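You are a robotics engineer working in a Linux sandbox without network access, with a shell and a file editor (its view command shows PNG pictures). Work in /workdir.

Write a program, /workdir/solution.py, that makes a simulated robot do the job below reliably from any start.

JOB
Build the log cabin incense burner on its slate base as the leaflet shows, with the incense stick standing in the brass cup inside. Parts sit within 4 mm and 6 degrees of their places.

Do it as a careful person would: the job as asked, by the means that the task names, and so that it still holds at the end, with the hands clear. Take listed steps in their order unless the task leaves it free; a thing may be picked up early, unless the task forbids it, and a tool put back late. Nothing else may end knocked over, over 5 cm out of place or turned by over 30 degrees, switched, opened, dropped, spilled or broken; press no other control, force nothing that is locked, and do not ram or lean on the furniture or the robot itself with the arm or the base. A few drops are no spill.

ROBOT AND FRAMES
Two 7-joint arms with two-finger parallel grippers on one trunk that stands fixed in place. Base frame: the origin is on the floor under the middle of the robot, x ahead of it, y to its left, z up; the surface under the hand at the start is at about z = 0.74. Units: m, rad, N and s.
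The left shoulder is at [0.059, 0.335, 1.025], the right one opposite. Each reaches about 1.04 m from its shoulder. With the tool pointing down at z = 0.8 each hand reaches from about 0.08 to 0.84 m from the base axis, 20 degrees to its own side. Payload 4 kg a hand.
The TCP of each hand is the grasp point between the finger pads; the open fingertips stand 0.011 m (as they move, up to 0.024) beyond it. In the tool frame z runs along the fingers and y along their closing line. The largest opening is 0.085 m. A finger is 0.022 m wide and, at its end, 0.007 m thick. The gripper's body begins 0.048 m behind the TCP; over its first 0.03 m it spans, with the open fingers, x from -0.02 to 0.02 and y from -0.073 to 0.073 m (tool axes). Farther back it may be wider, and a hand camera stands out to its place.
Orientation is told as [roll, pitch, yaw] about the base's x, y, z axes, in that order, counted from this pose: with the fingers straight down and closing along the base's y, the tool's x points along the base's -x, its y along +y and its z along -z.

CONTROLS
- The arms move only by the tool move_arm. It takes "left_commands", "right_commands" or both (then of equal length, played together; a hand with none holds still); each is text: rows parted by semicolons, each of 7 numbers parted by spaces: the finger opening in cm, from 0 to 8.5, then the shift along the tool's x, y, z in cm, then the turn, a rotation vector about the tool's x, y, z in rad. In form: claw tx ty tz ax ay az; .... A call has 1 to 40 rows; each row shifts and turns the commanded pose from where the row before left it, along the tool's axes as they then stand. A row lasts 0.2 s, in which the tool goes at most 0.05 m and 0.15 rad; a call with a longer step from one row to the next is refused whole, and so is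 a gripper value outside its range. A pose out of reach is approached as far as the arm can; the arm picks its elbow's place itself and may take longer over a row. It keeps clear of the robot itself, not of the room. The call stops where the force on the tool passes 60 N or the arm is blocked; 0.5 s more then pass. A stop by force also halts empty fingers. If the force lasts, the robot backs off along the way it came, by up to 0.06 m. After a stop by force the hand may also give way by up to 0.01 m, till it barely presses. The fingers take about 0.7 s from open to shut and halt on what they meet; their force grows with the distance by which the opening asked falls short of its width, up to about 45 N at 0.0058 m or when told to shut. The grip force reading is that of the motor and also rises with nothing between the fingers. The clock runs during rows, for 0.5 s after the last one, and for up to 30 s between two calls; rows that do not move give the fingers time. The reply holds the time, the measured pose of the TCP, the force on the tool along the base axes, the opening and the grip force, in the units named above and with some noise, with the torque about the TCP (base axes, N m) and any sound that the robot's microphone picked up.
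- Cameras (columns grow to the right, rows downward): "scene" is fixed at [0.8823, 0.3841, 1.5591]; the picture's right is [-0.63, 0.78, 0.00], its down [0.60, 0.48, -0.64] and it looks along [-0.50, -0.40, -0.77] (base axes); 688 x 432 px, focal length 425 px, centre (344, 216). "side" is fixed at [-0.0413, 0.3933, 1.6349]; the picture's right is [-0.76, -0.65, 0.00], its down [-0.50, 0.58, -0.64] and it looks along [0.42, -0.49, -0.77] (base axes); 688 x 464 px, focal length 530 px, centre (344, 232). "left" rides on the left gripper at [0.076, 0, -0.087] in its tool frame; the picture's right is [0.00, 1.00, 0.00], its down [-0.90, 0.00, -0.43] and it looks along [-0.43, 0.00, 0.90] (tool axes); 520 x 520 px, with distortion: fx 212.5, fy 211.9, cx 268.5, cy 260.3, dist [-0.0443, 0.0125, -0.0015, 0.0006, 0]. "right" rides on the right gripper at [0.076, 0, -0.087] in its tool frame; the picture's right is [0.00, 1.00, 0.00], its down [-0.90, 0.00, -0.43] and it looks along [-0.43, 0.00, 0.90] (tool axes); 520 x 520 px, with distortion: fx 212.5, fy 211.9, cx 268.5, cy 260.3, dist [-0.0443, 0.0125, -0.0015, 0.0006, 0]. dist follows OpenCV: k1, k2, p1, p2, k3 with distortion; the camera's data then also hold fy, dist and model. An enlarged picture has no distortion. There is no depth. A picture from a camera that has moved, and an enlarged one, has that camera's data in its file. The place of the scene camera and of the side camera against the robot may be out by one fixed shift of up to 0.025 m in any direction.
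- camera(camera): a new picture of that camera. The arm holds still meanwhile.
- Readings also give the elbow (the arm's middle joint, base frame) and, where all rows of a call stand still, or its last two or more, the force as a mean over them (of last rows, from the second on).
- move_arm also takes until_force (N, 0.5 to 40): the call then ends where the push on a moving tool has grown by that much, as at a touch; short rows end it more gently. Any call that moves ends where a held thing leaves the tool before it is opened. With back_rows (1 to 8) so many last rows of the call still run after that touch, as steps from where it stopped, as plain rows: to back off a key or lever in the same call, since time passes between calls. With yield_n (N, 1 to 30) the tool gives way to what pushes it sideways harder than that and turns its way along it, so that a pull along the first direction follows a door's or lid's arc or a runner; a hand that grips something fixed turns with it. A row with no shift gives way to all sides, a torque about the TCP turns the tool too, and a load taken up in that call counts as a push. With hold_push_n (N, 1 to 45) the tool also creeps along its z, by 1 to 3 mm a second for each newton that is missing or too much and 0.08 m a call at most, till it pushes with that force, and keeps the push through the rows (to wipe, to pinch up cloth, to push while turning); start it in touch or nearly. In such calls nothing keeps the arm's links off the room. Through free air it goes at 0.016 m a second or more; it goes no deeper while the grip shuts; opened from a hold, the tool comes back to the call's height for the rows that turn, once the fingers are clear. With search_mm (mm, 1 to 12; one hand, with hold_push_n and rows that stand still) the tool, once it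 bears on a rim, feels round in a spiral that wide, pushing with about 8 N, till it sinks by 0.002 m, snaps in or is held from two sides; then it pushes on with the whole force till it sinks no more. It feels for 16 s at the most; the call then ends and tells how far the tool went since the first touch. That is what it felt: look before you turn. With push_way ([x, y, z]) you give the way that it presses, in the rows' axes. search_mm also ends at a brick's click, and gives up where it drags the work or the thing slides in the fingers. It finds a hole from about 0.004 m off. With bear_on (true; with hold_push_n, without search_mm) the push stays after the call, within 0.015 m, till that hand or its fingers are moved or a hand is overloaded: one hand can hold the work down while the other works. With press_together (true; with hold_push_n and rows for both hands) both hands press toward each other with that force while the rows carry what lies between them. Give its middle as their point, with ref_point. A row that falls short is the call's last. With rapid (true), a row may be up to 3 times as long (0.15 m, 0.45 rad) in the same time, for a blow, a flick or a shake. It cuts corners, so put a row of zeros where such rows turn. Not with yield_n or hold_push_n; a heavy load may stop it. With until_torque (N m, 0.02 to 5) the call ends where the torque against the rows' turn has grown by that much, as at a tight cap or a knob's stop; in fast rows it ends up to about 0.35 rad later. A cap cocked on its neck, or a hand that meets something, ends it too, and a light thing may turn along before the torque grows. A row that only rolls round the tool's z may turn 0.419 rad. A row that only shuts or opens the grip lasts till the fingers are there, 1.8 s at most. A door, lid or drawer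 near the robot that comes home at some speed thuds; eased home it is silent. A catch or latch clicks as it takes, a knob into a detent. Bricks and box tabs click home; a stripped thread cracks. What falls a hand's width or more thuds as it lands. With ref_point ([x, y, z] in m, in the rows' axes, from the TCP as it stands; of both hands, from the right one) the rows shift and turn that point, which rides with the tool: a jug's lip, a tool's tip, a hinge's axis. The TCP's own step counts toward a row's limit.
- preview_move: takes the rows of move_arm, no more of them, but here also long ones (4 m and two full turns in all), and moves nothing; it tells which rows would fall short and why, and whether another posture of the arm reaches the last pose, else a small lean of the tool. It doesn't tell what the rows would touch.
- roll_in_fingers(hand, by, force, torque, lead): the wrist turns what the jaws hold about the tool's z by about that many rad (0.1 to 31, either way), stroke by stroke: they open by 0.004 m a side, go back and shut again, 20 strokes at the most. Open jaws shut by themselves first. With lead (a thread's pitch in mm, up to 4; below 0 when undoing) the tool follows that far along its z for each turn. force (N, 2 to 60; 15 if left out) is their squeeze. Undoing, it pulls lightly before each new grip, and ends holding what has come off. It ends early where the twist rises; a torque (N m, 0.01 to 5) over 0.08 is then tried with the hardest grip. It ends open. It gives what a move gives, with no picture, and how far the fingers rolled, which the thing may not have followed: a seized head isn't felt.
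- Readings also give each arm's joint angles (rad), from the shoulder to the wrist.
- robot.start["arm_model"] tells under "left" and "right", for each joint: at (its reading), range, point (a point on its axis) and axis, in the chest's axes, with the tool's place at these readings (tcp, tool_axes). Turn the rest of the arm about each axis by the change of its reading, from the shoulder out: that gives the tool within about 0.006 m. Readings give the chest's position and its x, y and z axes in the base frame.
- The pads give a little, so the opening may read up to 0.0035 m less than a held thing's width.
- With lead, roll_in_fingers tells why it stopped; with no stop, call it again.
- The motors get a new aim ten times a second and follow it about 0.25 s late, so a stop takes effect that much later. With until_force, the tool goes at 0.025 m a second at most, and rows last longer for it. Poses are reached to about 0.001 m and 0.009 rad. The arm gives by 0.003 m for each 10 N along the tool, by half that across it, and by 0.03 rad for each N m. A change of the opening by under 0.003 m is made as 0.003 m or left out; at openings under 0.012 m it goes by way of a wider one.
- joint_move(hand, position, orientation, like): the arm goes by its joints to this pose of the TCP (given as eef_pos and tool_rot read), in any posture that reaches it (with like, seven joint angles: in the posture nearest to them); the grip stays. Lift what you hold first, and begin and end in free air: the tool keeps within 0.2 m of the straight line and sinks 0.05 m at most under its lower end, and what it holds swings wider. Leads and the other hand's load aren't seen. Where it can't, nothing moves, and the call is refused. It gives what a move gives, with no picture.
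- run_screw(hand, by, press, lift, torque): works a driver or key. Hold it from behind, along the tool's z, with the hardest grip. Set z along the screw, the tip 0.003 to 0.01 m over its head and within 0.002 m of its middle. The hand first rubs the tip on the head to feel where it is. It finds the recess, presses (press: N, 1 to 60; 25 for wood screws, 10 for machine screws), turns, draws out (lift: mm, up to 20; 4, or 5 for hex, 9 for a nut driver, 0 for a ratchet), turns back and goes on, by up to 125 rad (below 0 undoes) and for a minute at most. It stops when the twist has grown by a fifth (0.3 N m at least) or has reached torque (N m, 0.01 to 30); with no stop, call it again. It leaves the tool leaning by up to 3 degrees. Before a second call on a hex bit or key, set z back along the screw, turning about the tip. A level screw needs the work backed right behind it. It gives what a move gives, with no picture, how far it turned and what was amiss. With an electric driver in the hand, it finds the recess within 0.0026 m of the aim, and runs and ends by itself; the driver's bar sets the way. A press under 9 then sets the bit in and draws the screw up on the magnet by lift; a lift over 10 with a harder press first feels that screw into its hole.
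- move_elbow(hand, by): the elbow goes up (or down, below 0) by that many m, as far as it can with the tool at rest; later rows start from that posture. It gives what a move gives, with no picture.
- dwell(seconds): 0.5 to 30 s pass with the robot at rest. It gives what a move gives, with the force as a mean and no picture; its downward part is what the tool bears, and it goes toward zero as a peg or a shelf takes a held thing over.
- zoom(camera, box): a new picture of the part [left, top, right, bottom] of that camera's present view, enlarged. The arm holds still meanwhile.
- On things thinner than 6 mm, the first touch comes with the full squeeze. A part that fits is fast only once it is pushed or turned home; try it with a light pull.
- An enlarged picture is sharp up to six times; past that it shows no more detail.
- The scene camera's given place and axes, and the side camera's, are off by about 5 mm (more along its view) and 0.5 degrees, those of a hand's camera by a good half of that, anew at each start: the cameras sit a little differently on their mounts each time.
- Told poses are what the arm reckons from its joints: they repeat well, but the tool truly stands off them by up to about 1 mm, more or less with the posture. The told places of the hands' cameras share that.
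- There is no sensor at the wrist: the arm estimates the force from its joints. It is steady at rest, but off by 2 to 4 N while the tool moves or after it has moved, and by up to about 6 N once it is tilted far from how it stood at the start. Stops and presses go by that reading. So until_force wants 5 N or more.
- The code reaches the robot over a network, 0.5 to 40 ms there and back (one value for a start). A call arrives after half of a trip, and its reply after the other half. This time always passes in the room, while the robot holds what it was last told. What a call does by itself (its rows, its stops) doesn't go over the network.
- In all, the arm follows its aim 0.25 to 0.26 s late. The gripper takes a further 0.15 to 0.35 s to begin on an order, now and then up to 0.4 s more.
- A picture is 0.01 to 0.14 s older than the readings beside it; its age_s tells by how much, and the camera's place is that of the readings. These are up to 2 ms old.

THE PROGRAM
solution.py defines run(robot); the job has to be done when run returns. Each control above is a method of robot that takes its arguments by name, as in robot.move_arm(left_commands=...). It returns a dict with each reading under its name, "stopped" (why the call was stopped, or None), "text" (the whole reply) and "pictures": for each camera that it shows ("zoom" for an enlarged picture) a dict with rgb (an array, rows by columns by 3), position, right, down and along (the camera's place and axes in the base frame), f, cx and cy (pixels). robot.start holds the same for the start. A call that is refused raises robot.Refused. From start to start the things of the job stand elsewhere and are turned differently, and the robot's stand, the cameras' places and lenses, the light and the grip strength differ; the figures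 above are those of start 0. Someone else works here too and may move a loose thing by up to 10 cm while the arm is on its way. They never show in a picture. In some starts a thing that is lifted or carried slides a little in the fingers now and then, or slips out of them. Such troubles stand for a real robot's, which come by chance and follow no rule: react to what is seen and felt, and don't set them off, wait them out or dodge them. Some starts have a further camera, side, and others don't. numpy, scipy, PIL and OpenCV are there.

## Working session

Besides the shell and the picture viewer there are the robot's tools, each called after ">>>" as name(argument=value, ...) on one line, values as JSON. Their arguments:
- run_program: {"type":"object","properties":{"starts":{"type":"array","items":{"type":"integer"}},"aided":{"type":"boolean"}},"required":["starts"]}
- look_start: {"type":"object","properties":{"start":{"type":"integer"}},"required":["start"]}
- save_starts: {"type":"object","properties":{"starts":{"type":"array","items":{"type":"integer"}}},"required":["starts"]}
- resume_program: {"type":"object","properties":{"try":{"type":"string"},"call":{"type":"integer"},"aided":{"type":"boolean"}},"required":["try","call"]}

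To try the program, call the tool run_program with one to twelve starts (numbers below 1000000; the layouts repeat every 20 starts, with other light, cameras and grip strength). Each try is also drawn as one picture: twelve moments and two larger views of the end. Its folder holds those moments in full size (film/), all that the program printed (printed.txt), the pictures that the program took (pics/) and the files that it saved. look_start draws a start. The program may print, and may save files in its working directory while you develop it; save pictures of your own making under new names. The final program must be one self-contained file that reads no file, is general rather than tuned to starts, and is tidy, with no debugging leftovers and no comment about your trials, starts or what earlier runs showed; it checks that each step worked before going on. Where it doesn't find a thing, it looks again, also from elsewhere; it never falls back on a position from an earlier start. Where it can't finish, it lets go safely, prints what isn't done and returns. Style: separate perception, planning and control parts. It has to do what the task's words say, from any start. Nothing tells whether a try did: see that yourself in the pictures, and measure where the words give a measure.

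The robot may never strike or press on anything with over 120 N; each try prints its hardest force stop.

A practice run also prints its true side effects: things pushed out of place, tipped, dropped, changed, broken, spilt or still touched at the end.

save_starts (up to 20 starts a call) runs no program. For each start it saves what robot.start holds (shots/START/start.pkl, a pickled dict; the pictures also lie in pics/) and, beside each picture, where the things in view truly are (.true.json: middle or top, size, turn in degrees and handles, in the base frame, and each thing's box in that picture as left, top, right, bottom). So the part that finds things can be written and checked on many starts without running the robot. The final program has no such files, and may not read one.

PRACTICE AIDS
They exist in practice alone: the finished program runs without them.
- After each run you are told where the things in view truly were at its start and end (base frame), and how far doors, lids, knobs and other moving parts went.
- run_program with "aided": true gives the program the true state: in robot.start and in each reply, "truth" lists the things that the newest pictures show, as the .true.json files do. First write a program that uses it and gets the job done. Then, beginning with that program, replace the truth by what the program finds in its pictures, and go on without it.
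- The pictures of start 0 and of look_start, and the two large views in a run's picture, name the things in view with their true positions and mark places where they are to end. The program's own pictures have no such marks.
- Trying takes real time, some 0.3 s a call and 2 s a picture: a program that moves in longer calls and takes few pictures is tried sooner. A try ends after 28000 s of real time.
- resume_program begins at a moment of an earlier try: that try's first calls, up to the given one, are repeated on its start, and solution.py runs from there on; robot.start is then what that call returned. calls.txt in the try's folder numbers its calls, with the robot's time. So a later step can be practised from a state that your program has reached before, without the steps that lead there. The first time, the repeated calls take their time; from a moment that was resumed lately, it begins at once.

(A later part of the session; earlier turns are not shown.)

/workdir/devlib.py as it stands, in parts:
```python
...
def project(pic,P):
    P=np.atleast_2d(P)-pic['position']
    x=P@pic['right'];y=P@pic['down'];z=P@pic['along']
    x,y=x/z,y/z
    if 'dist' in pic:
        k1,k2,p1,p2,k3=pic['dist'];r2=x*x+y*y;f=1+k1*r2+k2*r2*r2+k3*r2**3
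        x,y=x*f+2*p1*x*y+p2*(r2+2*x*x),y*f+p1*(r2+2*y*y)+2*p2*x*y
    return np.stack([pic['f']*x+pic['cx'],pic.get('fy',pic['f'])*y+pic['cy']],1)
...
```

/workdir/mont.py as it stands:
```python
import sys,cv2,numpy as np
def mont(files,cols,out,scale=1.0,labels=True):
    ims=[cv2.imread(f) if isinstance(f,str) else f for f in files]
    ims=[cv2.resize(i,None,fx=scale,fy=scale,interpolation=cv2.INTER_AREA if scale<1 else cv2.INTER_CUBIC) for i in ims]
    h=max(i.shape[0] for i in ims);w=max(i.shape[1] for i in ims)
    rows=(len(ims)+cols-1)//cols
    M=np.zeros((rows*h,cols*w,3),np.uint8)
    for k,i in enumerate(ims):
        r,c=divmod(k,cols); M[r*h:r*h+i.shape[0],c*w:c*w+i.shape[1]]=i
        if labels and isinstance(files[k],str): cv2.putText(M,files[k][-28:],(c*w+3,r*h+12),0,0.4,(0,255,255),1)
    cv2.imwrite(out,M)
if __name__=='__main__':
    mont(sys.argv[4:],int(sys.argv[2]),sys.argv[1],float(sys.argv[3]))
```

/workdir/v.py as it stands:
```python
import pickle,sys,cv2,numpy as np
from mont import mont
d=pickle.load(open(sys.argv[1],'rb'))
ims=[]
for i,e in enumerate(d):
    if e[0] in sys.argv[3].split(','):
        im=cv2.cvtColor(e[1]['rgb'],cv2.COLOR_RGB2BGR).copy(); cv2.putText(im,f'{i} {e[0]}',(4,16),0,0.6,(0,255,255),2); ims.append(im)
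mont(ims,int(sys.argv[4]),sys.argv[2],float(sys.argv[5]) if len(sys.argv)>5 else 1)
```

View /workdir/m1.png

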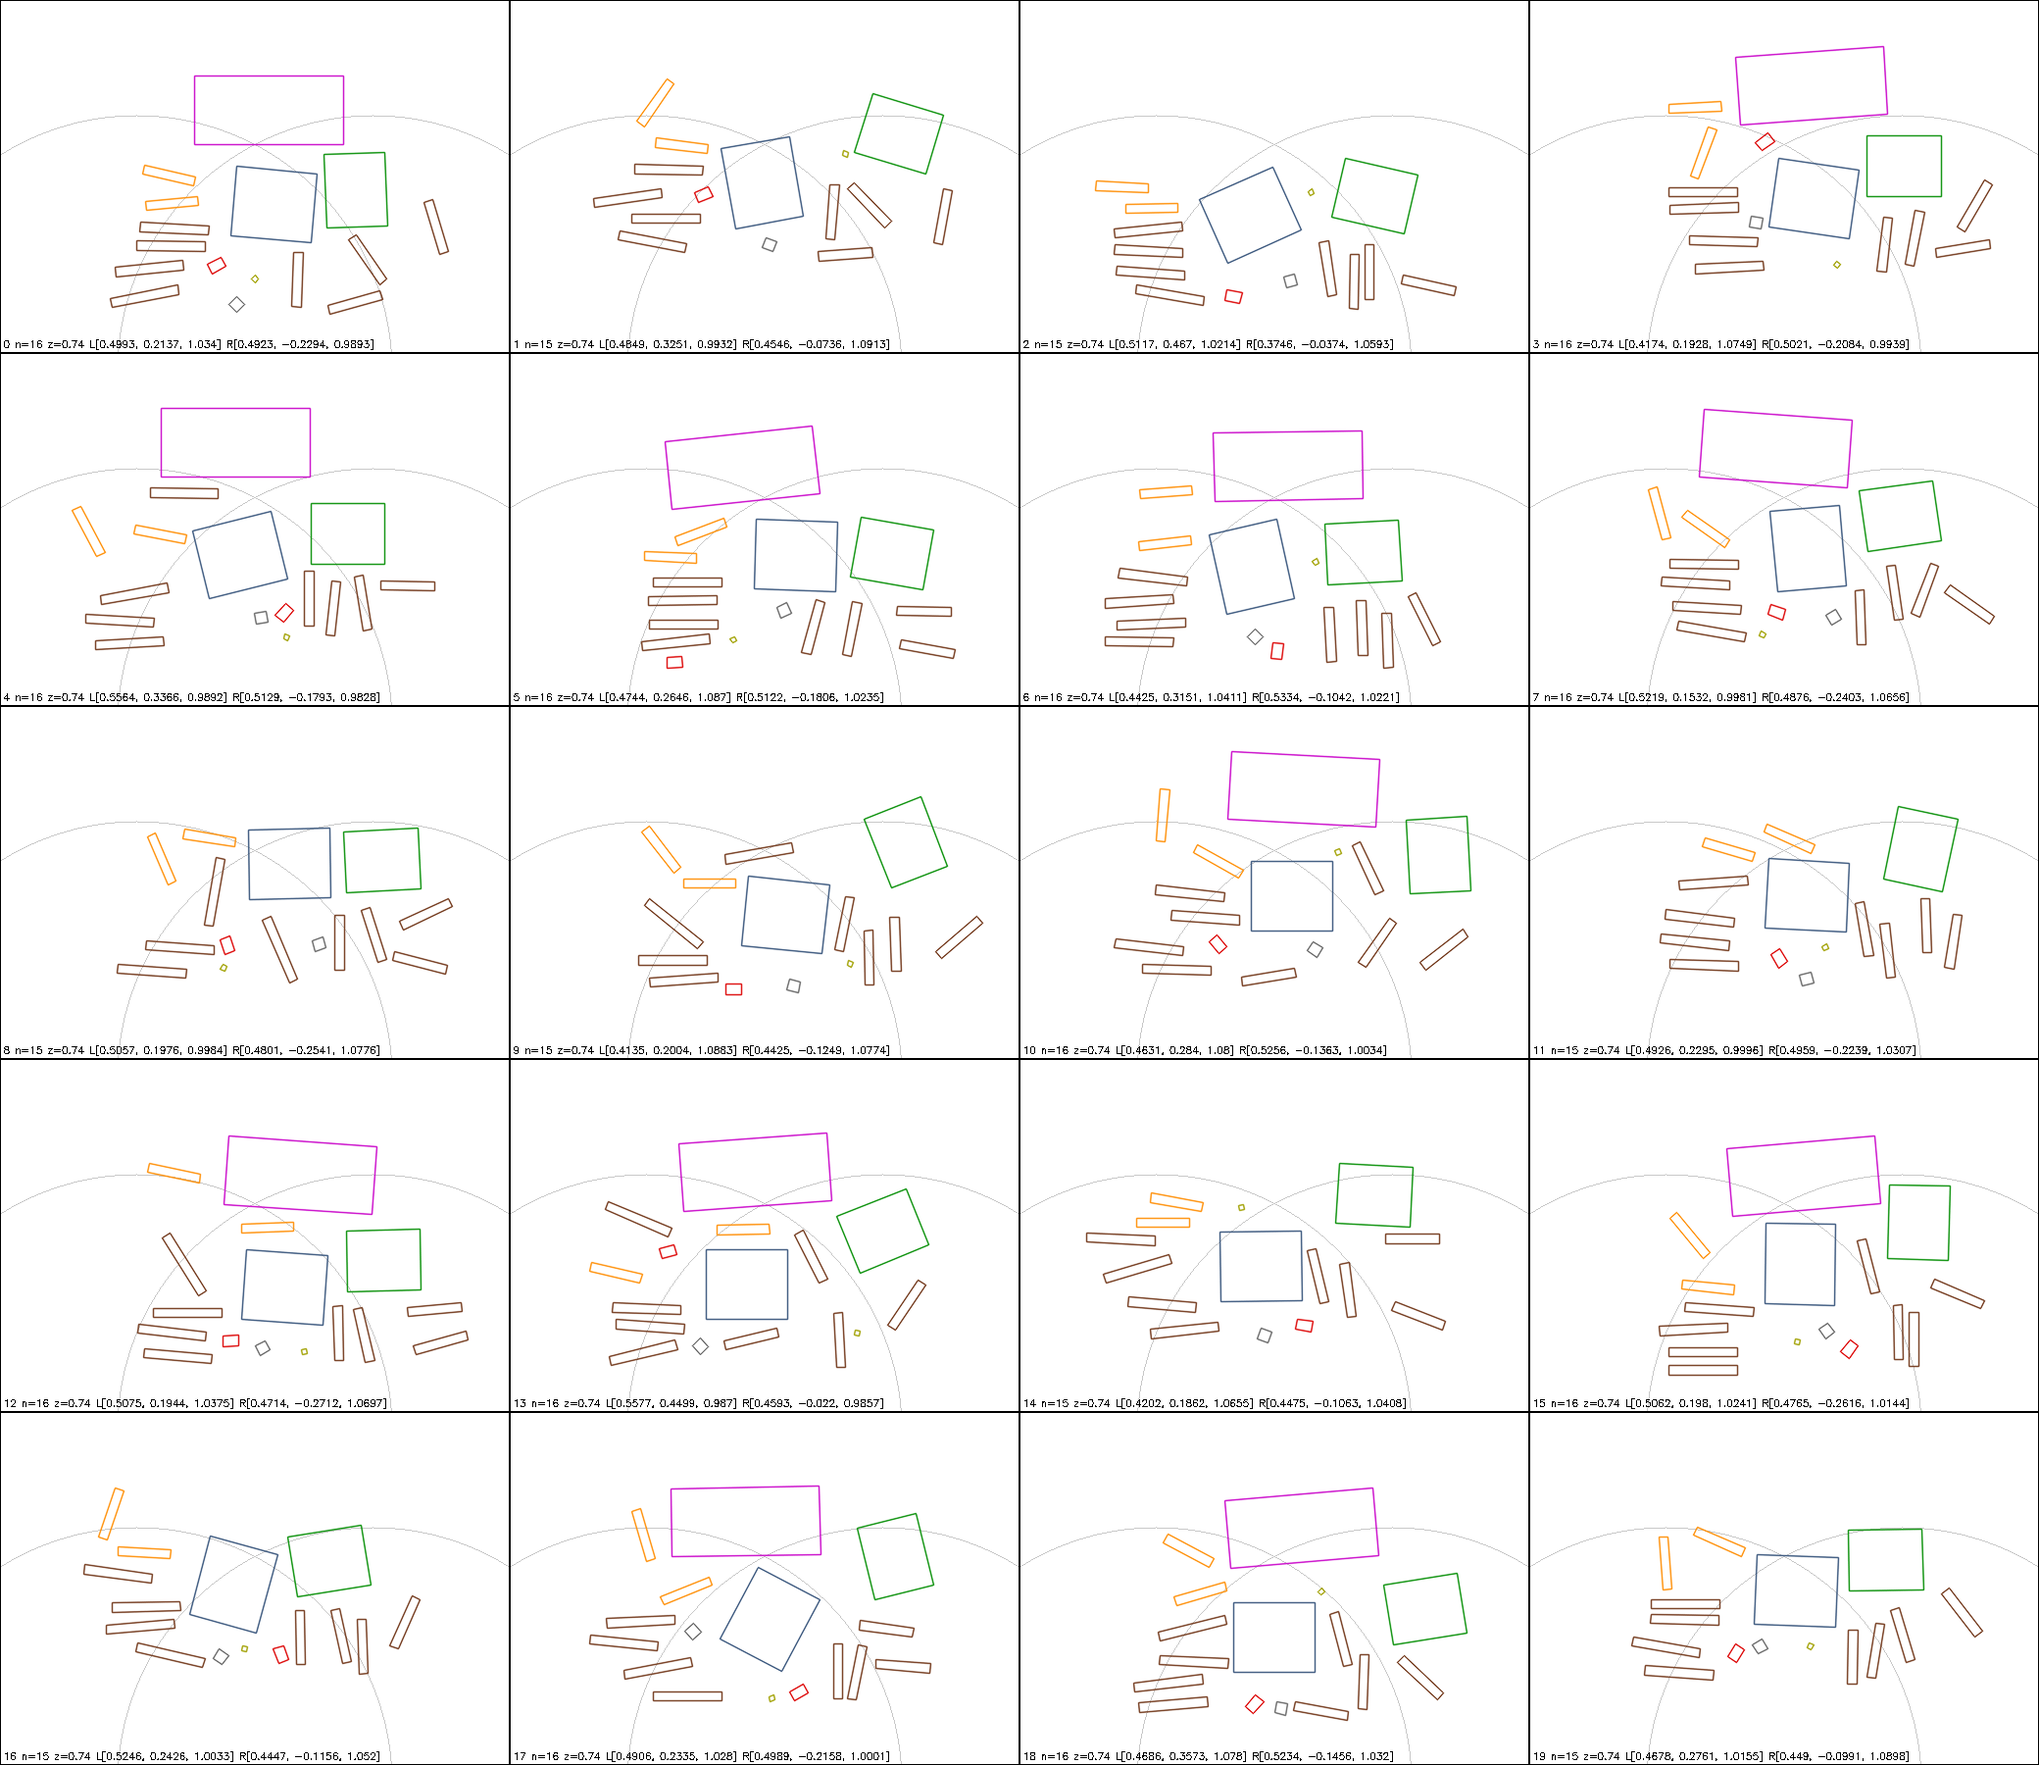

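```bash
cd /workdir; head -12 runs/006_start0/printed.txt | cut -c1-600; grep SHORT runs/006_start0/printed.txt; cp runs/006_start0/close.pkl close1.pkl; python3 v.py close1.pkl m1.png gable 5 0.72; python3 v.py close1.pkl m2.png own,fing 4 0.72
```

```text
8.5 -45 0 20 0 0 0 -> left hand would fall short: row 1 (row 1: joint 4 at its end (1 is at the shoulder); short by 0.209 m and 0.0 rad; no clear posture reaches the last pose from here)
8.5 0 0 0 0 0 2;8.5 0 0 0 0 0 2 -> left hand would fall short: row 1, 2 (row 1: joint 6, 7 at its end (1 is at the shoulder); short by 0.002 m and 0.82 rad; another posture of the arm reaches the last pose)
8.5 0 -45 0 0 0 0 -> left hand would fall short: row 1 (row 1: the arm would meet the other arm; short by 0.105 m and 0.0 rad; no clear posture reaches the last pose from here)
8.5 -10 0 20 0 0 0;8.5 -23 8 4 0 0 0;8.5 -2 0 0 0 0 0;8.5 -2 0 0 0 0 0;8.5 20 0 0 0 0 0 -> left hand would fall short: row 2, 3, 4, 5 (row 2: joint 4, 7 at its end (1 is at the shoulder); short by 0.043 m and 0.0 rad; another posture of the arm reaches the last pose)
8.5 0 -85 0 0 0 0 -> left hand would fall short: row 1 (row 1: the arm would meet the other arm; short by 0.505 m and 0.0 rad; no clear posture reaches the last pose from here)
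left t 2.7 real 2.4 n 10 err [-0.3  0.5  0.7] [-0.0017  0.0014  0.0011] q [-0.089, 0.768, -0.211, 1.26, 0.161, 1.131, 1.662] F [-1.5, 0.8, 2.0] gap 0.0852 0.0 None []
left t 5.7 real 1.9 n 6 err [ 0.1 -0.3  0.3] [0.0024 0.0031 0.0016] q [0.658, 0.89, 0.12, 1.185, 0.644, 1.422, 1.014] F [0.2, 4.0, -1.0] gap 0.0852 0.2 None []
left t 9.9 real 3.1 n 13 err [-0.   0.5 -0.2] [-0.0039  0.0009  0.0013] q [0.267, 0.578, 0.195, 1.621, -0.136, 0.956, 0.201] F [0.2, 1.5, 0.7] gap 0.0852 0.0 None []
left t 12.1 real 1.3 n 3 err [-0.7  0.8 -0.7] [-0.0023  0.0036  0.0033] q [0.183, 0.777, 0.185, 1.323, -0.152, 1.061, 0.25] F [-0.5, 1.3, 0.9] gap 0.0852 0.1 None []
left t 15.8 real 2.5 n 10 err [-0.4  0.8  0.6] [-0.002  -0.      0.0002] q [0.047, 0.426, -0.182, 1.646, 0.084, 1.077, 1.318] F [0.6, 1.6, 1.3] gap 0.0852 0.0 None []
left t 18.6 real 4.1 n 11 err [-0.1  0.5 -0.2] [-0.0025  0.0058  0.0017] q [-0.099, 0.787, -0.49, 1.306, 0.372, 1.143, 2.63] F [-2.7, 2.2, 2.5] gap 0.0852 0.1 None []
left t 22.6 real 2.7 n 6 err [-0.6  0.9  0.4] [-0.0017  0.0033  0.0023] q [0.393, 0.201, -0.175, 2.45, 1.92, 0.501, 0.705] F [0.2, 1.0, -0.7] gap 0.0852 0.0 None []
```

View /workdir/m1.png

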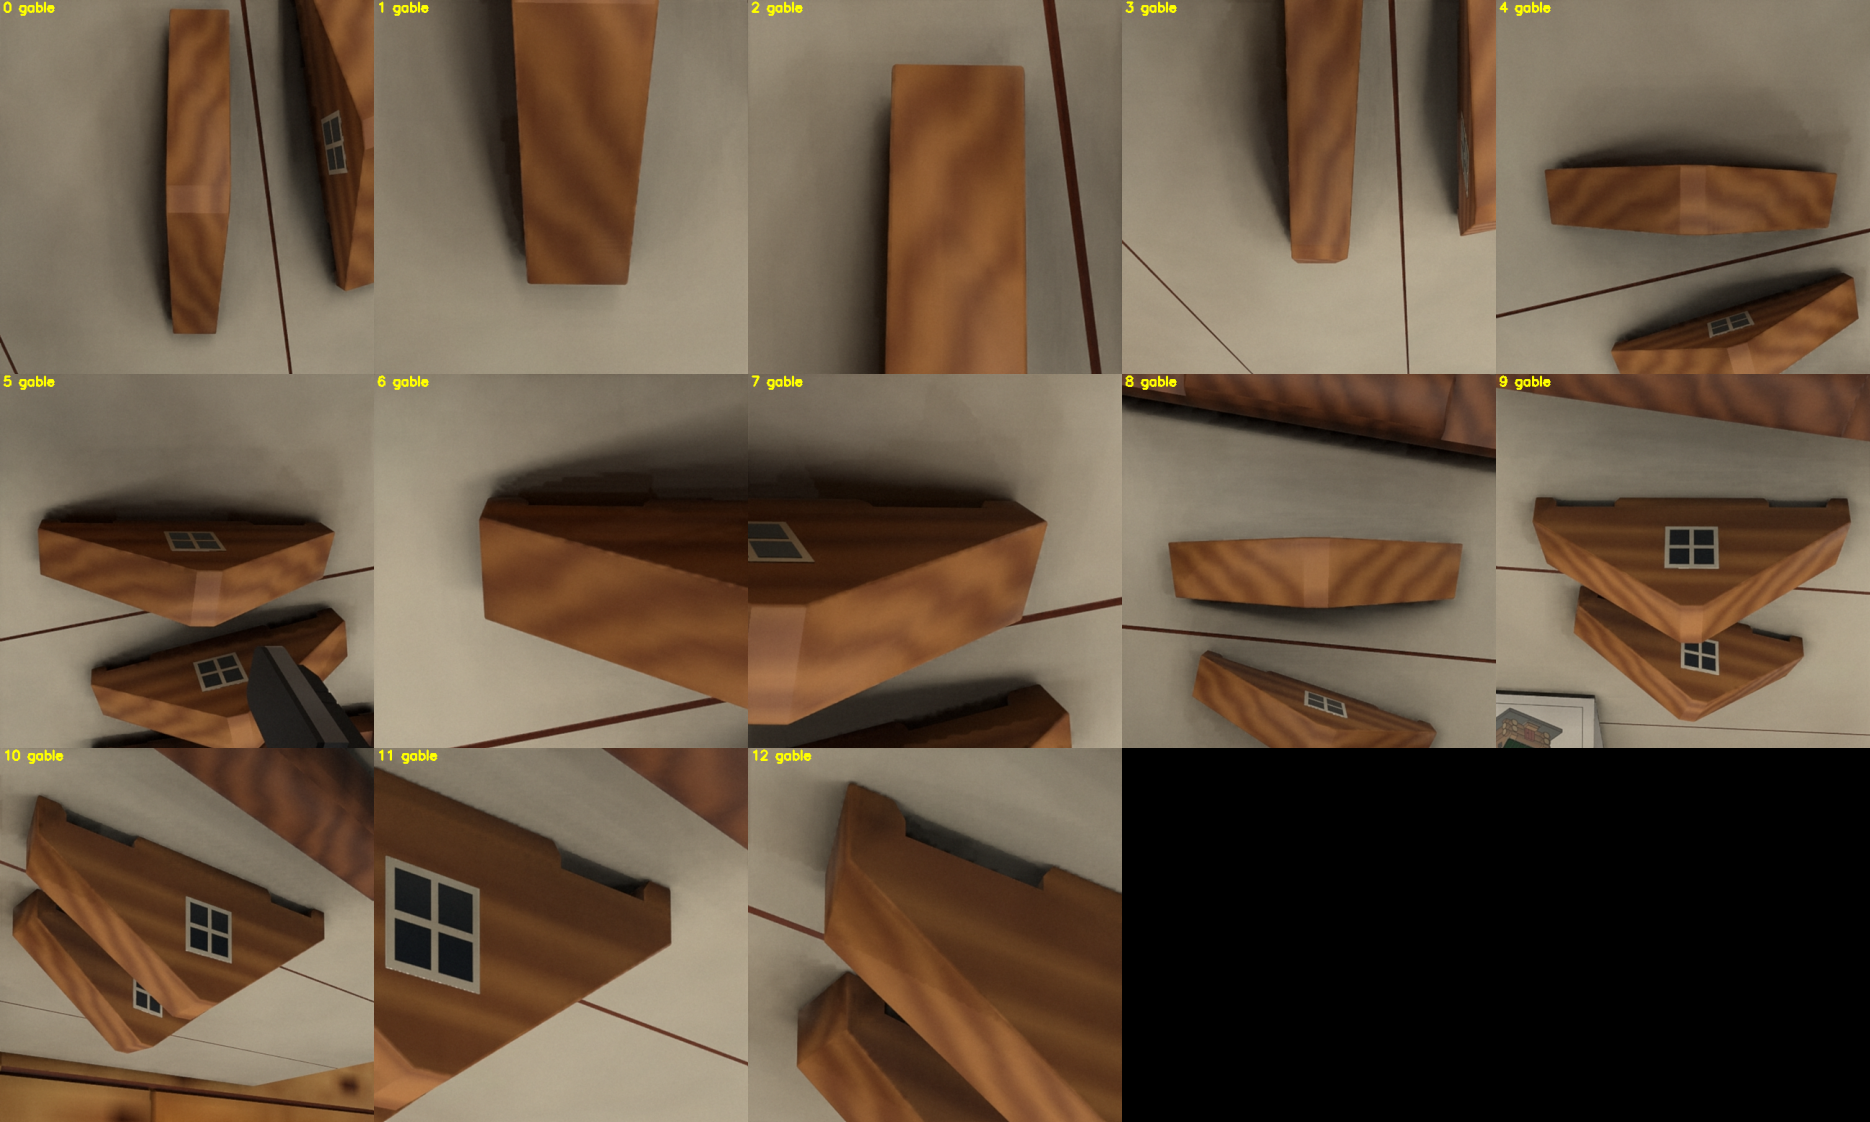

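View /workdir/m2.png

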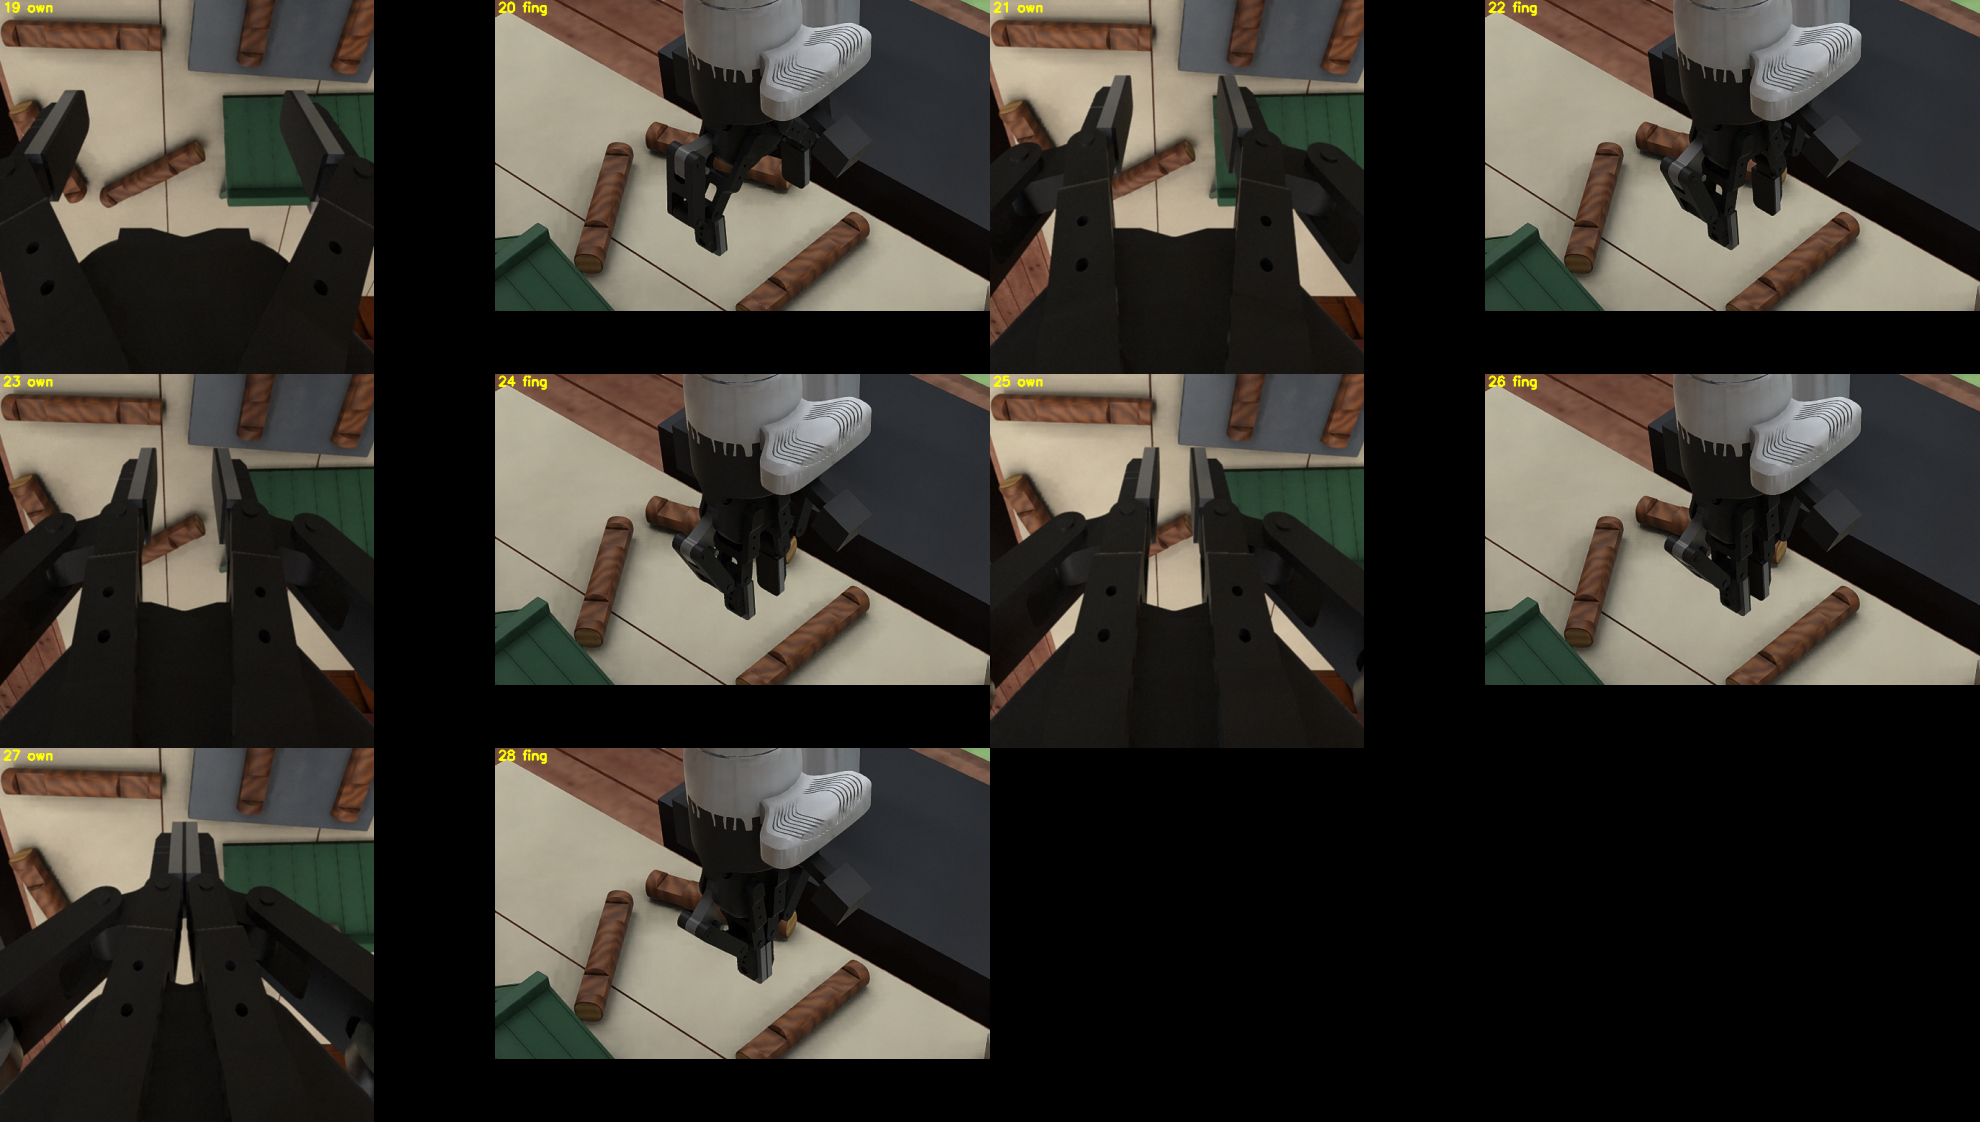

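```bash
cd /workdir; mkdir -p src
cat > src/10_geometry.py <<'E'
# ---------------------------------------------------------------------------
# Geometry: poses and solids made of convex pieces
# ---------------------------------------------------------------------------

MM = 0.001
UP = np.array([0.0, 0.0, 1.0])


def pose(position=(0, 0, 0), rotation=None):
    T = np.eye(4)
    T[:3, 3] = position
    if rotation is not None:
        T[:3, :3] = rotation
    return T


def turn(vector):
    return Rotation.from_rotvec(np.asarray(vector, float)).as_matrix()


def turn_vector(rotation):
    return Rotation.from_matrix(rotation).as_rotvec()


def about(axis, degrees):
    """A pure turn about the x, y or z axis."""
    return pose(rotation=turn(np.eye(3)["xyz".index(axis)] * np.radians(degrees)))


def inverse(T):
    return pose(-T[:3, :3].T @ T[:3, 3], T[:3, :3].T)


def apply(T, points):
    return np.asarray(points) @ T[:3, :3].T + T[:3, 3]


def shifted(T, shift):
    return pose(T[:3, 3] + shift, T[:3, :3])


def nudged(T, step):
    """T shifted by step[:3] and turned about its own origin by step[3:]."""
    return pose(T[:3, 3] + step[:3], turn(step[3:]) @ T[:3, :3])


def between(A, B, share):
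    change = turn_vector(B[:3, :3] @ A[:3, :3].T)
    return nudged(A, share * np.r_[B[:3, 3] - A[:3, 3], change])


def distance(A, B):
    return float(np.linalg.norm(A[:3, 3] - B[:3, 3]))


def angle(A, B):
    return float(np.arccos(np.clip((np.sum(A[:3, :3] * B[:3, :3]) - 1) / 2, -1, 1)))


def unit(v):
    return v / np.maximum(np.linalg.norm(v, axis=-1, keepdims=True), 1e-12)


class Convex:
    """The convex hull of some points (given in mm), with its faces and true edges."""

    def __init__(self, points, material):
        self.points = np.asarray(points, float) * MM
        self.material = material
        hull = ConvexHull(self.points)
        _, first = np.unique(np.round(hull.equations, 5) + 0.0, axis=0, return_index=True)
        self.planes = hull.equations[first]
        self.triangles = hull.simplices
        ends, faces = [], []
        for i, corners in enumerate(hull.simplices):
            for k, j in enumerate(hull.neighbors[i]):
                normals = hull.equations[[i, j], :3]
                if i < j and normals[0] @ normals[1] < 0.9998:
                    ends.append(np.delete(corners, k))
                    faces.append(normals)
        self.edge_ends = np.array(ends)
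        self.edge_faces = np.array(faces)


class Solid:
    """A rigid thing: the union of convex pieces."""

    def __init__(self, pieces):
        self.pieces = pieces
        self.points = np.vstack([p.points for p in pieces])
        self.low, self.high = self.points.min(0), self.points.max(0)
        self.middle = (self.low + self.high) / 2
        self.radius = np.linalg.norm(self.points - self.middle, axis=1).max()
        self.edges = np.vstack([p.points[p.edge_ends] for p in pieces])
        self.edge_faces = np.vstack([p.edge_faces for p in pieces])
        self.materials = np.array([p.material for p in pieces])
        most = max(len(p.planes) for p in pieces)
        self.planes = np.array([np.resize(p.planes, (most, 4)) for p in pieces])

    def cast(self, origin, rays):
        """Depth, face normal and material where rays from one origin first meet the solid."""
        depth = np.full(len(rays), np.inf)
        normal = np.zeros((len(rays), 3))
        material = np.full(len(rays), TABLE)
        to_middle = self.middle - origin
        near = to_middle @ to_middle - (rays @ to_middle) ** 2 < self.radius ** 2
        if not near.any():
            return depth, normal, material
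        height = self.planes[..., :3] @ origin + self.planes[..., 3]
        slope = np.tensordot(rays[near], self.planes[..., :3], (1, 2))
        slope[np.abs(slope) < 1e-9] = 1e-9
        reach = -height / slope
        entries = np.where(slope < 0, reach, -np.inf)
        enter = entries.max(2)
        leave = np.where(slope > 0, reach, np.inf).min(2)
        enter[(enter > leave) | (enter < 0)] = np.inf
        rows, piece = np.arange(len(enter)), enter.argmin(1)
        depth[near] = enter[rows, piece]
        normal[near] = self.planes[piece, entries[rows, piece].argmax(1), :3]
        material[near] = np.where(np.isfinite(depth[near]), self.materials[piece], TABLE)
        return depth, normal, material

    def clearance(self, points):
        """A lower bound of each point's distance from the solid; below zero inside it."""
        height = np.tensordot(points, self.planes[..., :3], (1, 2)) + self.planes[..., 3]
        return height.max(2).min(1)

    def skin(self, spacing):
        """Points that cover the surface about evenly."""
        points = []
        for piece in self.pieces:
            for a, b, c in piece.points[piece.triangles]:
                n = int(max(np.linalg.norm([b - a, c - a, c - b], axis=1)) / spacing) + 1
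                i, j = np.triu_indices(n + 1)
                points.append(a + np.outer((j - i) / n, b - a) + np.outer(i / n, c - a))
        points = np.vstack(points)
        points = points[self.clearance(points) > -0.5 * MM]
        _, first = np.unique(np.round(points / spacing), axis=0, return_index=True)
        return np.vstack([points[first], self.points[ConvexHull(self.points).vertices]])


def cast_all(bodies, origin, rays):
    """Casts rays at (solid, pose) pairs; also tells which of them each ray met (-1: none)."""
    depth = np.full(len(rays), np.inf)
    normal = np.zeros((len(rays), 3))
    material = np.full(len(rays), TABLE)
    which = np.full(len(rays), -1)
    for k, (solid, T) in enumerate(bodies):
        R = T[:3, :3]
        d, n, m = solid.cast((origin - T[:3, 3]) @ R, rays @ R)
        nearer = d < depth
        depth[nearer], material[nearer], which[nearer] = d[nearer], m[nearer], k
        normal[nearer] = n[nearer] @ R.T
    return depth, normal, material, which
E
cat > src/00_head.py <<'E'
"""Builds the log cabin incense burner on its slate base."""

import itertools

import cv2
import numpy as np
from scipy import ndimage
from scipy.spatial import ConvexHull
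from scipy.spatial.transform import Rotation

E
cat > meas.py <<'E'
import pickle,sys
exec(open('src/00_head.py').read()); exec(open('src/10_geometry.py').read())
from mont import mont
TABLE,WOOD,SLATE,GREEN,RED,OLIVE,STONE,BRASS,BLACK=range(9)
def box(x,y,z): return list(itertools.product(x,y,z))
def pm(a): return (-a,a)
def ring(r,z,n=20,c=(0,0)): return [(c[0]+r*np.cos(a),c[1]+r*np.sin(a),z) for a in np.arange(n)*2*np.pi/n]
def log(D,half,notch,c=(0,0,0),floor=-99):
    a=np.arange(24)*np.pi/12; e=2/D['exp']
    y=D['r']*np.sign(np.cos(a))*np.abs(np.cos(a))**e; z=D['rz']*np.sign(np.sin(a))*np.abs(np.sin(a))**e
    def sec(x,s=1,zc=99):
        zz=np.clip(z*s,max(-zc,floor),zc); yy=np.where(zz!=z*s,np.sign(y)*np.minimum(np.abs(y*s),D['r']*np.abs(1-np.minimum(np.abs(zz/D['rz']/s),1)**D['exp'])**(1/D['exp'])*s),y*s)
        return np.c_[np.full(24,x),yy,zz]+c
    w=D['nw']/2;ch=D['nch']
    P=[np.vstack([sec(-half+1,zc=D['nz']),sec(half-1,zc=D['nz'])]),np.vstack([sec(-(notch-w-ch)),sec(notch-w-ch),sec(-(notch-w),zc=D['nz']+2),sec(notch-w,zc=D['nz']+2)])]
    for s in(-1,1): P.append(np.vstack([sec(s*(notch+w),zc=D['nz']+2),sec(s*(notch+w+ch)),sec(s*(half-D['ech'])),sec(s*half,1-D['ech']/13)]))
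    return [(p,WOOD) for p in P]
def shapes(D,name):
    if name=='short': return log(D,D['sh'],D['sn'])
    if name=='long': return log(D,D['lh'],D['ln'])
    if name=='stick': return [(ring(D['sr'],1)+ring(D['sr'],D['sz']-D['sc'])+ring(D['sr']-D['sc'],D['sz'])+ring(D['sr']-D['sc'],0),OLIVE)]
    if name=='chim':
        o,i,h=D['co'],D['ci'],D['ch']
        return [(box(pm(o),(i,o),(0,h)),STONE),(box(pm(o),(-o,-i),(0,h)),STONE),(box((i,o),pm(o),(0,h)),STONE),(box((-o,-i),pm(o),(0,h)),STONE)]
    if name=='door': return [(box(pm(D['dx']),pm(D['dy']),(D['d0'],D['dz'])),WOOD),(box(pm(D['lx']),(D['ly0'],D['ly1']),(D['dz']-1,D['lz'])),RED)]
    if name=='gable':
        y=pm(D['gy']);n,w,d=D['gn'],D['gw']/2,D['gd']
        return [(box(pm(D['gx']),y,(d,D['ge']))+box(pm(D['gt']),y,(D['gz'],)),WOOD),(box(pm(n-w),y,(2,d+1))+box(pm(n-w-2),y,(0,)),WOOD)]+[(box((s*(n+w),s*D['gx']),y,(2,d+1))+box((s*(n+w+2),s*D['gx']),y,(0,)),WOOD) for s in(-1,1)]
    if name=='roof':
        P=[]
        for s in(-1,1):
            a=np.arctan2(D['ru'],D['ry']);t=D['rt']
            P.append(([(x,s*y,z) for x in pm(D['rx']) for y,z in((D['ry'],0),(D['ry']+t*np.sin(a),t*np.cos(a)),(0,D['ru']),(0,D['ru']+t/np.cos(a)))],GREEN))
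        P+=[(box(pm(D['bx']),pm(D['by']),(D['ru']+1,D['bz'])),GREEN),(box(pm(D['k']),pm(D['k']),(D['ru']-8,D['kz'])),STONE),
            (box(pm(D['p']),pm(D['p']),(D['kz']-1,D['pz0']))+box(pm(D['p1']),pm(D['p1']),(D['pz'],)),BRASS)]
        return P
    if name=='base':
        h=D['h']
        P=[(box(pm(D['x']),(D['y0'],D['y1']),(0,h-D['sch']))+box(pm(D['x']-D['sch']),(D['y0']+D['sch'],D['y1']-D['sch']),(h,)),SLATE)]
        for s in(-1,1): P+=log(D,D['lh'],D['ln'],(0,s*D['sy'],D['lzc']),floor=-6.5)
        P+=[(ring(D['dr'],h-1,24)+ring(D['dr'],D['dh'],24),BRASS)]
        o=ring(D['cr'],h,12);i=ring(D['cri'],h,12)
        P+=[(ring(D['cr'],h,24)+ring(D['cr'],D['cz'],24),BRASS)]
        kz=D['kh']
        P+=[(box(pm(D['kxo']),(D['kyo'],D['kyi']),(h-1,kz-1.5))+box(pm(D['kxo']-1.5),(D['kyo']+1.5,D['kyi']-1.5),(kz,)),STONE)]
        for s in(-1,1): P+=[(box((s*D['kxi'],s*D['kxo']),(D['kyi']-1,D['ky1']),(h-1,kz-1.5))+box((s*(D['kxi']+1.5),s*(D['kxo']-1.5)),(D['kyi']-1,D['ky1']-1.5),(kz,)),STONE)]
        return P
D=dict(r=13,rz=13,exp=2.6,nw=29,nch=2,nz=6.5,ech=1,sh=77,sn=50,lh=97,ln=70,sr=7,sz=30,sc=0.7,co=16,ci=7.5,ch=34,dx=22,dy=15,d0=1,dz=14,lx=18,ly0=7,ly1=15,lz=56,
 gy=13,gn=50,gw=29,gd=6.5,gx=74,ge=21,gt=5,gz=63,ru=52,ry=83,rt=5,rx=105,bx=105,by=7,bz=68,k=16,kz=78,p=6.5,pz0=89,p1=5,pz=92,
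 h=10,x=115,y0=-114,y1=83,sch=1,sy=50,lzc=16.5,dr=18,dh=12,cr=10,cri=8,cz=22,kh=15,kxo=29,kxi=23,kyo=-102,kyi=-96,ky1=-65)
try: D.update(pickle.load(open('dims.pkl','rb')))
except Exception: pass
def P(x,y,z,yaw): return pose((x,y,z))@about('z',yaw)
OBJ={'short':P(.468,-.514,.753,17),'roof':P(.572,-.286,.74,2),'base':P(.531,-.054,.74,-95)@pose((0,.0155,0)),'stick':P(.321,-.001,.74,0),'chim':P(.249,.051,.74,133),'door':P(.359,.109,.74,119),
     'gable':P(.614,.242,.74,-103),'gable2':P(.535,.234,.74,-85),'long':P(.272,.312,.753,-79)}
d0=pickle.load(open('close0.pkl','rb'));d1=pickle.load(open('close1.pkl','rb'))
V=[(e[0],'right' if i<45 else 'left',e[1]) for i,e in enumerate(d0[:53])]+[(e[0] if not 8<=i<=12 else 'gable2','left',e[1]) for i,e in enumerate(d1[:19])]
def camT(p): 
    R=np.c_[p['right'],p['down'],p['along']]; u,_,vt=np.linalg.svd(R); return pose(p['position'],u@vt)
def proj(p,C,X):
    Y=apply(inverse(C),X); return Y[:,:2]/Y[:,2:]*p['f']+[p['cx'],p['cy']]
def corr(C,c): return C@pose(c[:3],turn(c[3:]))
def samples(S,T,p,C,step=9):
    o=apply(inverse(T),C[:3,3]); out=[]
    for k,pc in enumerate(S.pieces):
        for (i,j),f in zip(pc.edge_ends,pc.edge_faces):
            a,b=pc.points[i],pc.points[j]; s=f@(o-(a+b)/2)>0
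            if not(s[0]!=s[1] or (s.all() and f[0]@f[1]<0.75)): continue
            uv=proj(p,C,apply(T,[a,b])); L=np.linalg.norm(uv[1]-uv[0])
            if L<3 or L>5000: continue
            n=max(1,int(L/step))
            for t in (np.arange(n)+.5)/n: out.append((k,i,j,t,*unit(uv[1]-uv[0])))
    out=np.array(out); X=pts(S,out); uv=proj(p,C,apply(T,X)); nr=np.c_[-out[:,5],out[:,4]]
    ok=(uv>12).all(1)&(uv<508).all(1); out,X,uv,nr=out[ok],X[ok],uv[ok],nr[ok]
    h=[]
    for s in(-1,1):
        q=uv+s*2*nr; r=unit(np.c_[(q-[p['cx'],p['cy']])/p['f'],np.ones(len(q))])@C[:3,:3].T
        h.append(cast_all([(S,T)],C[:3,3],r))
    dist=np.linalg.norm(X-o,axis=1); near=np.minimum(h[0][0],h[1][0])
    differ=(h[0][2]!=h[1][2])|((h[0][1]*h[1][1]).sum(1)<0.75)
    ok=differ&(np.abs(near-dist)<0.004)
    sil=h[0][2]!=h[1][2]
    return out[ok],uv[ok],nr[ok],sil[ok]
def pts(S,out,raw=None):
    PP=[p.points for p in S.pieces] if raw is None else [np.asarray(p,float)*MM for p,_ in raw]
    off=np.cumsum([0]+[len(p) for p in PP]); A=np.vstack(PP); k=out[:,0].astype(int)
    a=A[off[k]+out[:,1].astype(int)];b=A[off[k]+out[:,2].astype(int)]
    return a+(b-a)*out[:,3:4]
def search(p,uv,nr,R):
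    t=np.arange(-R-3,R+4); s=np.arange(-3,4,1.5); tg=np.c_[nr[:,1],-nr[:,0]]
    g=uv[:,None,None]+t[None,:,None,None]*nr[:,None,None]+s[None,None,:,None]*tg[:,None,None]-0.5
    im=p['rgb'].astype(np.float32)
    pr=cv2.remap(im,g[...,0].reshape(len(uv),-1).astype(np.float32),g[...,1].reshape(len(uv),-1).astype(np.float32),cv2.INTER_LINEAR,borderMode=cv2.BORDER_REPLICATE).reshape(len(uv),len(t),len(s),3).mean(2)
    gr=np.linalg.norm(ndimage.gaussian_filter1d(pr,1,axis=1,order=1),axis=2)[:,3:-3]
    t=t[3:-3]; sc=gr*np.exp(-0.5*(t/(R*0.8))**2); k=np.clip(sc.argmax(1),1,len(t)-2); r=np.arange(len(k))
    a,b,c=gr[r,k-1],gr[r,k],gr[r,k+1]; den=np.minimum(a-2*b+c,-1e-3)
    return t[k]+np.clip(0.5*(a-c)/den,-1,1),b
if __name__=='__main__':
    import os
    cam={'left':np.zeros(6),'right':np.zeros(6)}
    if os.path.exists('measstate.pkl'): cam,OBJ=pickle.load(open('measstate.pkl','rb'))
    names=list(OBJ); keys=list(D); D0=dict(D); fixed=set('r rz sh lh sr sz co ch dx dy lz gy gx gz rx pz x cri'.split())
    for Rmm,free in eval(sys.argv[1]):
        n=12+6*len(names)+len(keys); H=np.zeros((n,n));g=np.zeros(n); stats={}
        S={k:Solid([Convex(*q) for q in shapes(D,k.rstrip('2'))]) for k in names}
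        RAW={k:[shapes({**D,key:D[key]+0.01},k.rstrip('2')) for key in keys] for k in names} if free else None
        for name,side,p in V:
            C0=camT(p);C=corr(C0,cam[side]);T=OBJ[name]
            out,uv,nr,sil=samples(S[name],T,p,C)
            if len(out)<5: continue
            X=pts(S[name],out); mmpx=np.linalg.norm(T[:3,3]-C[:3,3])/p['f']*1000
            off,st=search(p,uv,nr,int(max(3,Rmm/mmpx)))
            J=np.zeros((len(uv),n)); f=lambda C_,T_,X_:((proj(p,C_,apply(T_,X_))-uv)*nr).sum(1)
            for a in range(6):
                e=np.zeros(6);e[a]=1e-5
                J[:,(side=='right')*6+a]=f(corr(C0,cam[side]+e),T,X)/1e-5
                J[:,12+6*names.index(name)+a]=f(C,nudged(T,e),X)/1e-5
            if free:
                for a,key in enumerate(keys): J[:,12+6*len(names)+a]=f(C,T,pts(None,out,RAW[name][a]))/0.01
            r=off*mmpx;J*=mmpx; w=np.minimum(st/6,1)*np.where(sil,1,0.3)/(1+(r/(Rmm*0.35))**2)**2/0.3**2
            H+=J.T@(J*w[:,None]);g+=J.T@(w*r); stats.setdefault(name,[]).extend(np.abs(r[sil]))
        pri=np.r_[np.tile([1/.003**2]*3+[1/.005**2]*3,2),np.tile([1/.002**2,1/.002**2,1e13,1e10,1e10,1/.02**2],len(names)),[1e8 if(k in fixed or not free) else 1 for k in keys]]
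        step=np.linalg.solve(H+np.diag(pri),g)
        cam['left']+=step[:6];cam['right']+=step[6:12]
        for i,k in enumerate(names): OBJ[k]=nudged(OBJ[k],step[12+6*i:18+6*i])
        for i,k in enumerate(keys): D[k]+=step[12+6*len(names)+i]
        print(Rmm,{k:round(float(np.median(v)),2) for k,v in stats.items()})
    print({k:np.round(v*1000,2) for k,v in cam.items()}); print({k:np.round(v[:3,3],4).tolist() for k,v in OBJ.items()}); print({k:round(float(v),2) for k,v in D.items()})
    pickle.dump((cam,OBJ),open('measstate.pkl','wb')); pickle.dump(D,open('dims.pkl','wb'))
    ims=[]
    for i in eval(sys.argv[2]):
        name,side,p=V[i]; S1=Solid([Convex(*q) for q in shapes(D,name.rstrip('2'))]); out,uv,nr,sil=samples(S1,OBJ[name],p,corr(camT(p),cam[side]),5)
        im=cv2.cvtColor(p['rgb'],cv2.COLOR_RGB2BGR).copy()
        for q,s in zip(uv,sil): cv2.circle(im,tuple((q*4-2).astype(int)),4,(255,255,0) if s else (255,0,255),-1,cv2.LINE_AA,2)
        ims.append(im)
    mont(ims,4,'m1.png',0.85)
E
python3 meas.py "[(6,0),(6,0),(4,0),(4,0),(3,0),(3,0)]" "[2,5,13,18,21,24,25,31,32,50,51,62]"
```

```text
6 {'short': 1.68, 'roof': 1.81, 'base': 2.89, 'stick': 3.15, 'chim': 3.01, 'door': 3.58, 'gable': 3.01, 'gable2': 3.6, 'long': 3.17}
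6 {'short': 1.94, 'roof': 1.27, 'base': 2.23, 'stick': 1.3, 'chim': 0.92, 'door': 2.52, 'gable': 1.44, 'gable2': 3.05, 'long': 1.67}
4 {'short': 0.88, 'roof': 0.96, 'base': 1.48, 'stick': 0.18, 'chim': 0.21, 'door': 0.88, 'gable': 0.65, 'gable2': 1.88, 'long': 1.01}
4 {'short': 0.95, 'roof': 0.93, 'base': 1.4, 'stick': 0.08, 'chim': 0.26, 'door': 0.74, 'gable': 0.56, 'gable2': 2.04, 'long': 0.67}
3 {'short': 0.62, 'roof': 0.9, 'base': 1.18, 'stick': 0.12, 'chim': 0.3, 'door': 0.44, 'gable': 0.51, 'gable2': 1.55, 'long': 0.46}
3 {'short': 0.64, 'roof': 0.91, 'base': 1.12, 'stick': 0.1, 'chim': 0.27, 'door': 0.28, 'gable': 0.46, 'gable2': 1.41, 'long': 0.32}
{'left': array([ -4.33,  -3.43,  -4.14, -12.38,   8.65,  -2.26]), 'right': array([ 0.38,  2.23,  2.39, 21.07,  6.21, -3.46])}
{'short': [0.4687, -0.5129, 0.753], 'roof': [0.5725, -0.2854, 0.74], 'base': [0.5456, -0.0546, 0.74], 'stick': [0.3213, -0.0006, 0.74], 'chim': [0.2497, 0.0516, 0.74], 'door': [0.3594, 0.1099, 0.74], 'gable': [0.6141, 0.2417, 0.74], 'gable2': [0.5357, 0.2336, 0.74], 'long': [0.2724, 0.3132, 0.753]}
{'r': 13.0, 'rz': 13.0, 'exp': 2.6, 'nw': 29.0, 'nch': 2.0, 'nz': 6.5, 'ech': 1.0, 'sh': 77.0, 'sn': 50.0, 'lh': 97.0, 'ln': 70.0, 'sr': 7.0, 'sz': 30.0, 'sc': 0.7, 'co': 16.0, 'ci': 7.5, 'ch': 34.0, 'dx': 22.0, 'dy': 15.0, 'd0': 1.0, 'dz': 14.0, 'lx': 18.0, 'ly0': 7.0, 'ly1': 15.0, 'lz': 56.0, 'gy': 13.0, 'gn': 50.0, 'gw': 29.0, 'gd': 6.5, 'gx': 74.0, 'ge': 21.0, 'gt': 5.0, 'gz': 63.0, 'ru': 52.0, 'ry': 83.0, 'rt': 5.0, 'rx': 105.0, 'bx': 105.0, 'by': 7.0, 'bz': 68.0, 'k': 16.0, 'kz': 78.0, 'p': 6.5, 'pz0': 89.0, 'p1': 5.0, 'pz': 92.0, 'h': 10.0, 'x': 115.0, 'y0': -114.0, 'y1': 83.0, 'sch': 1.0, 'sy': 50.0, 'lzc': 16.5, 'dr': 18.0, 'dh': 12.0, 'cr': 10.0, 'cri': 8.0, 'cz': 22.0, 'kh': 15.0, 'kxo': 29.0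, 'kxi': 23.0, 'kyo': -102.0, 'kyi': -96.0, 'ky1': -65.0}
```

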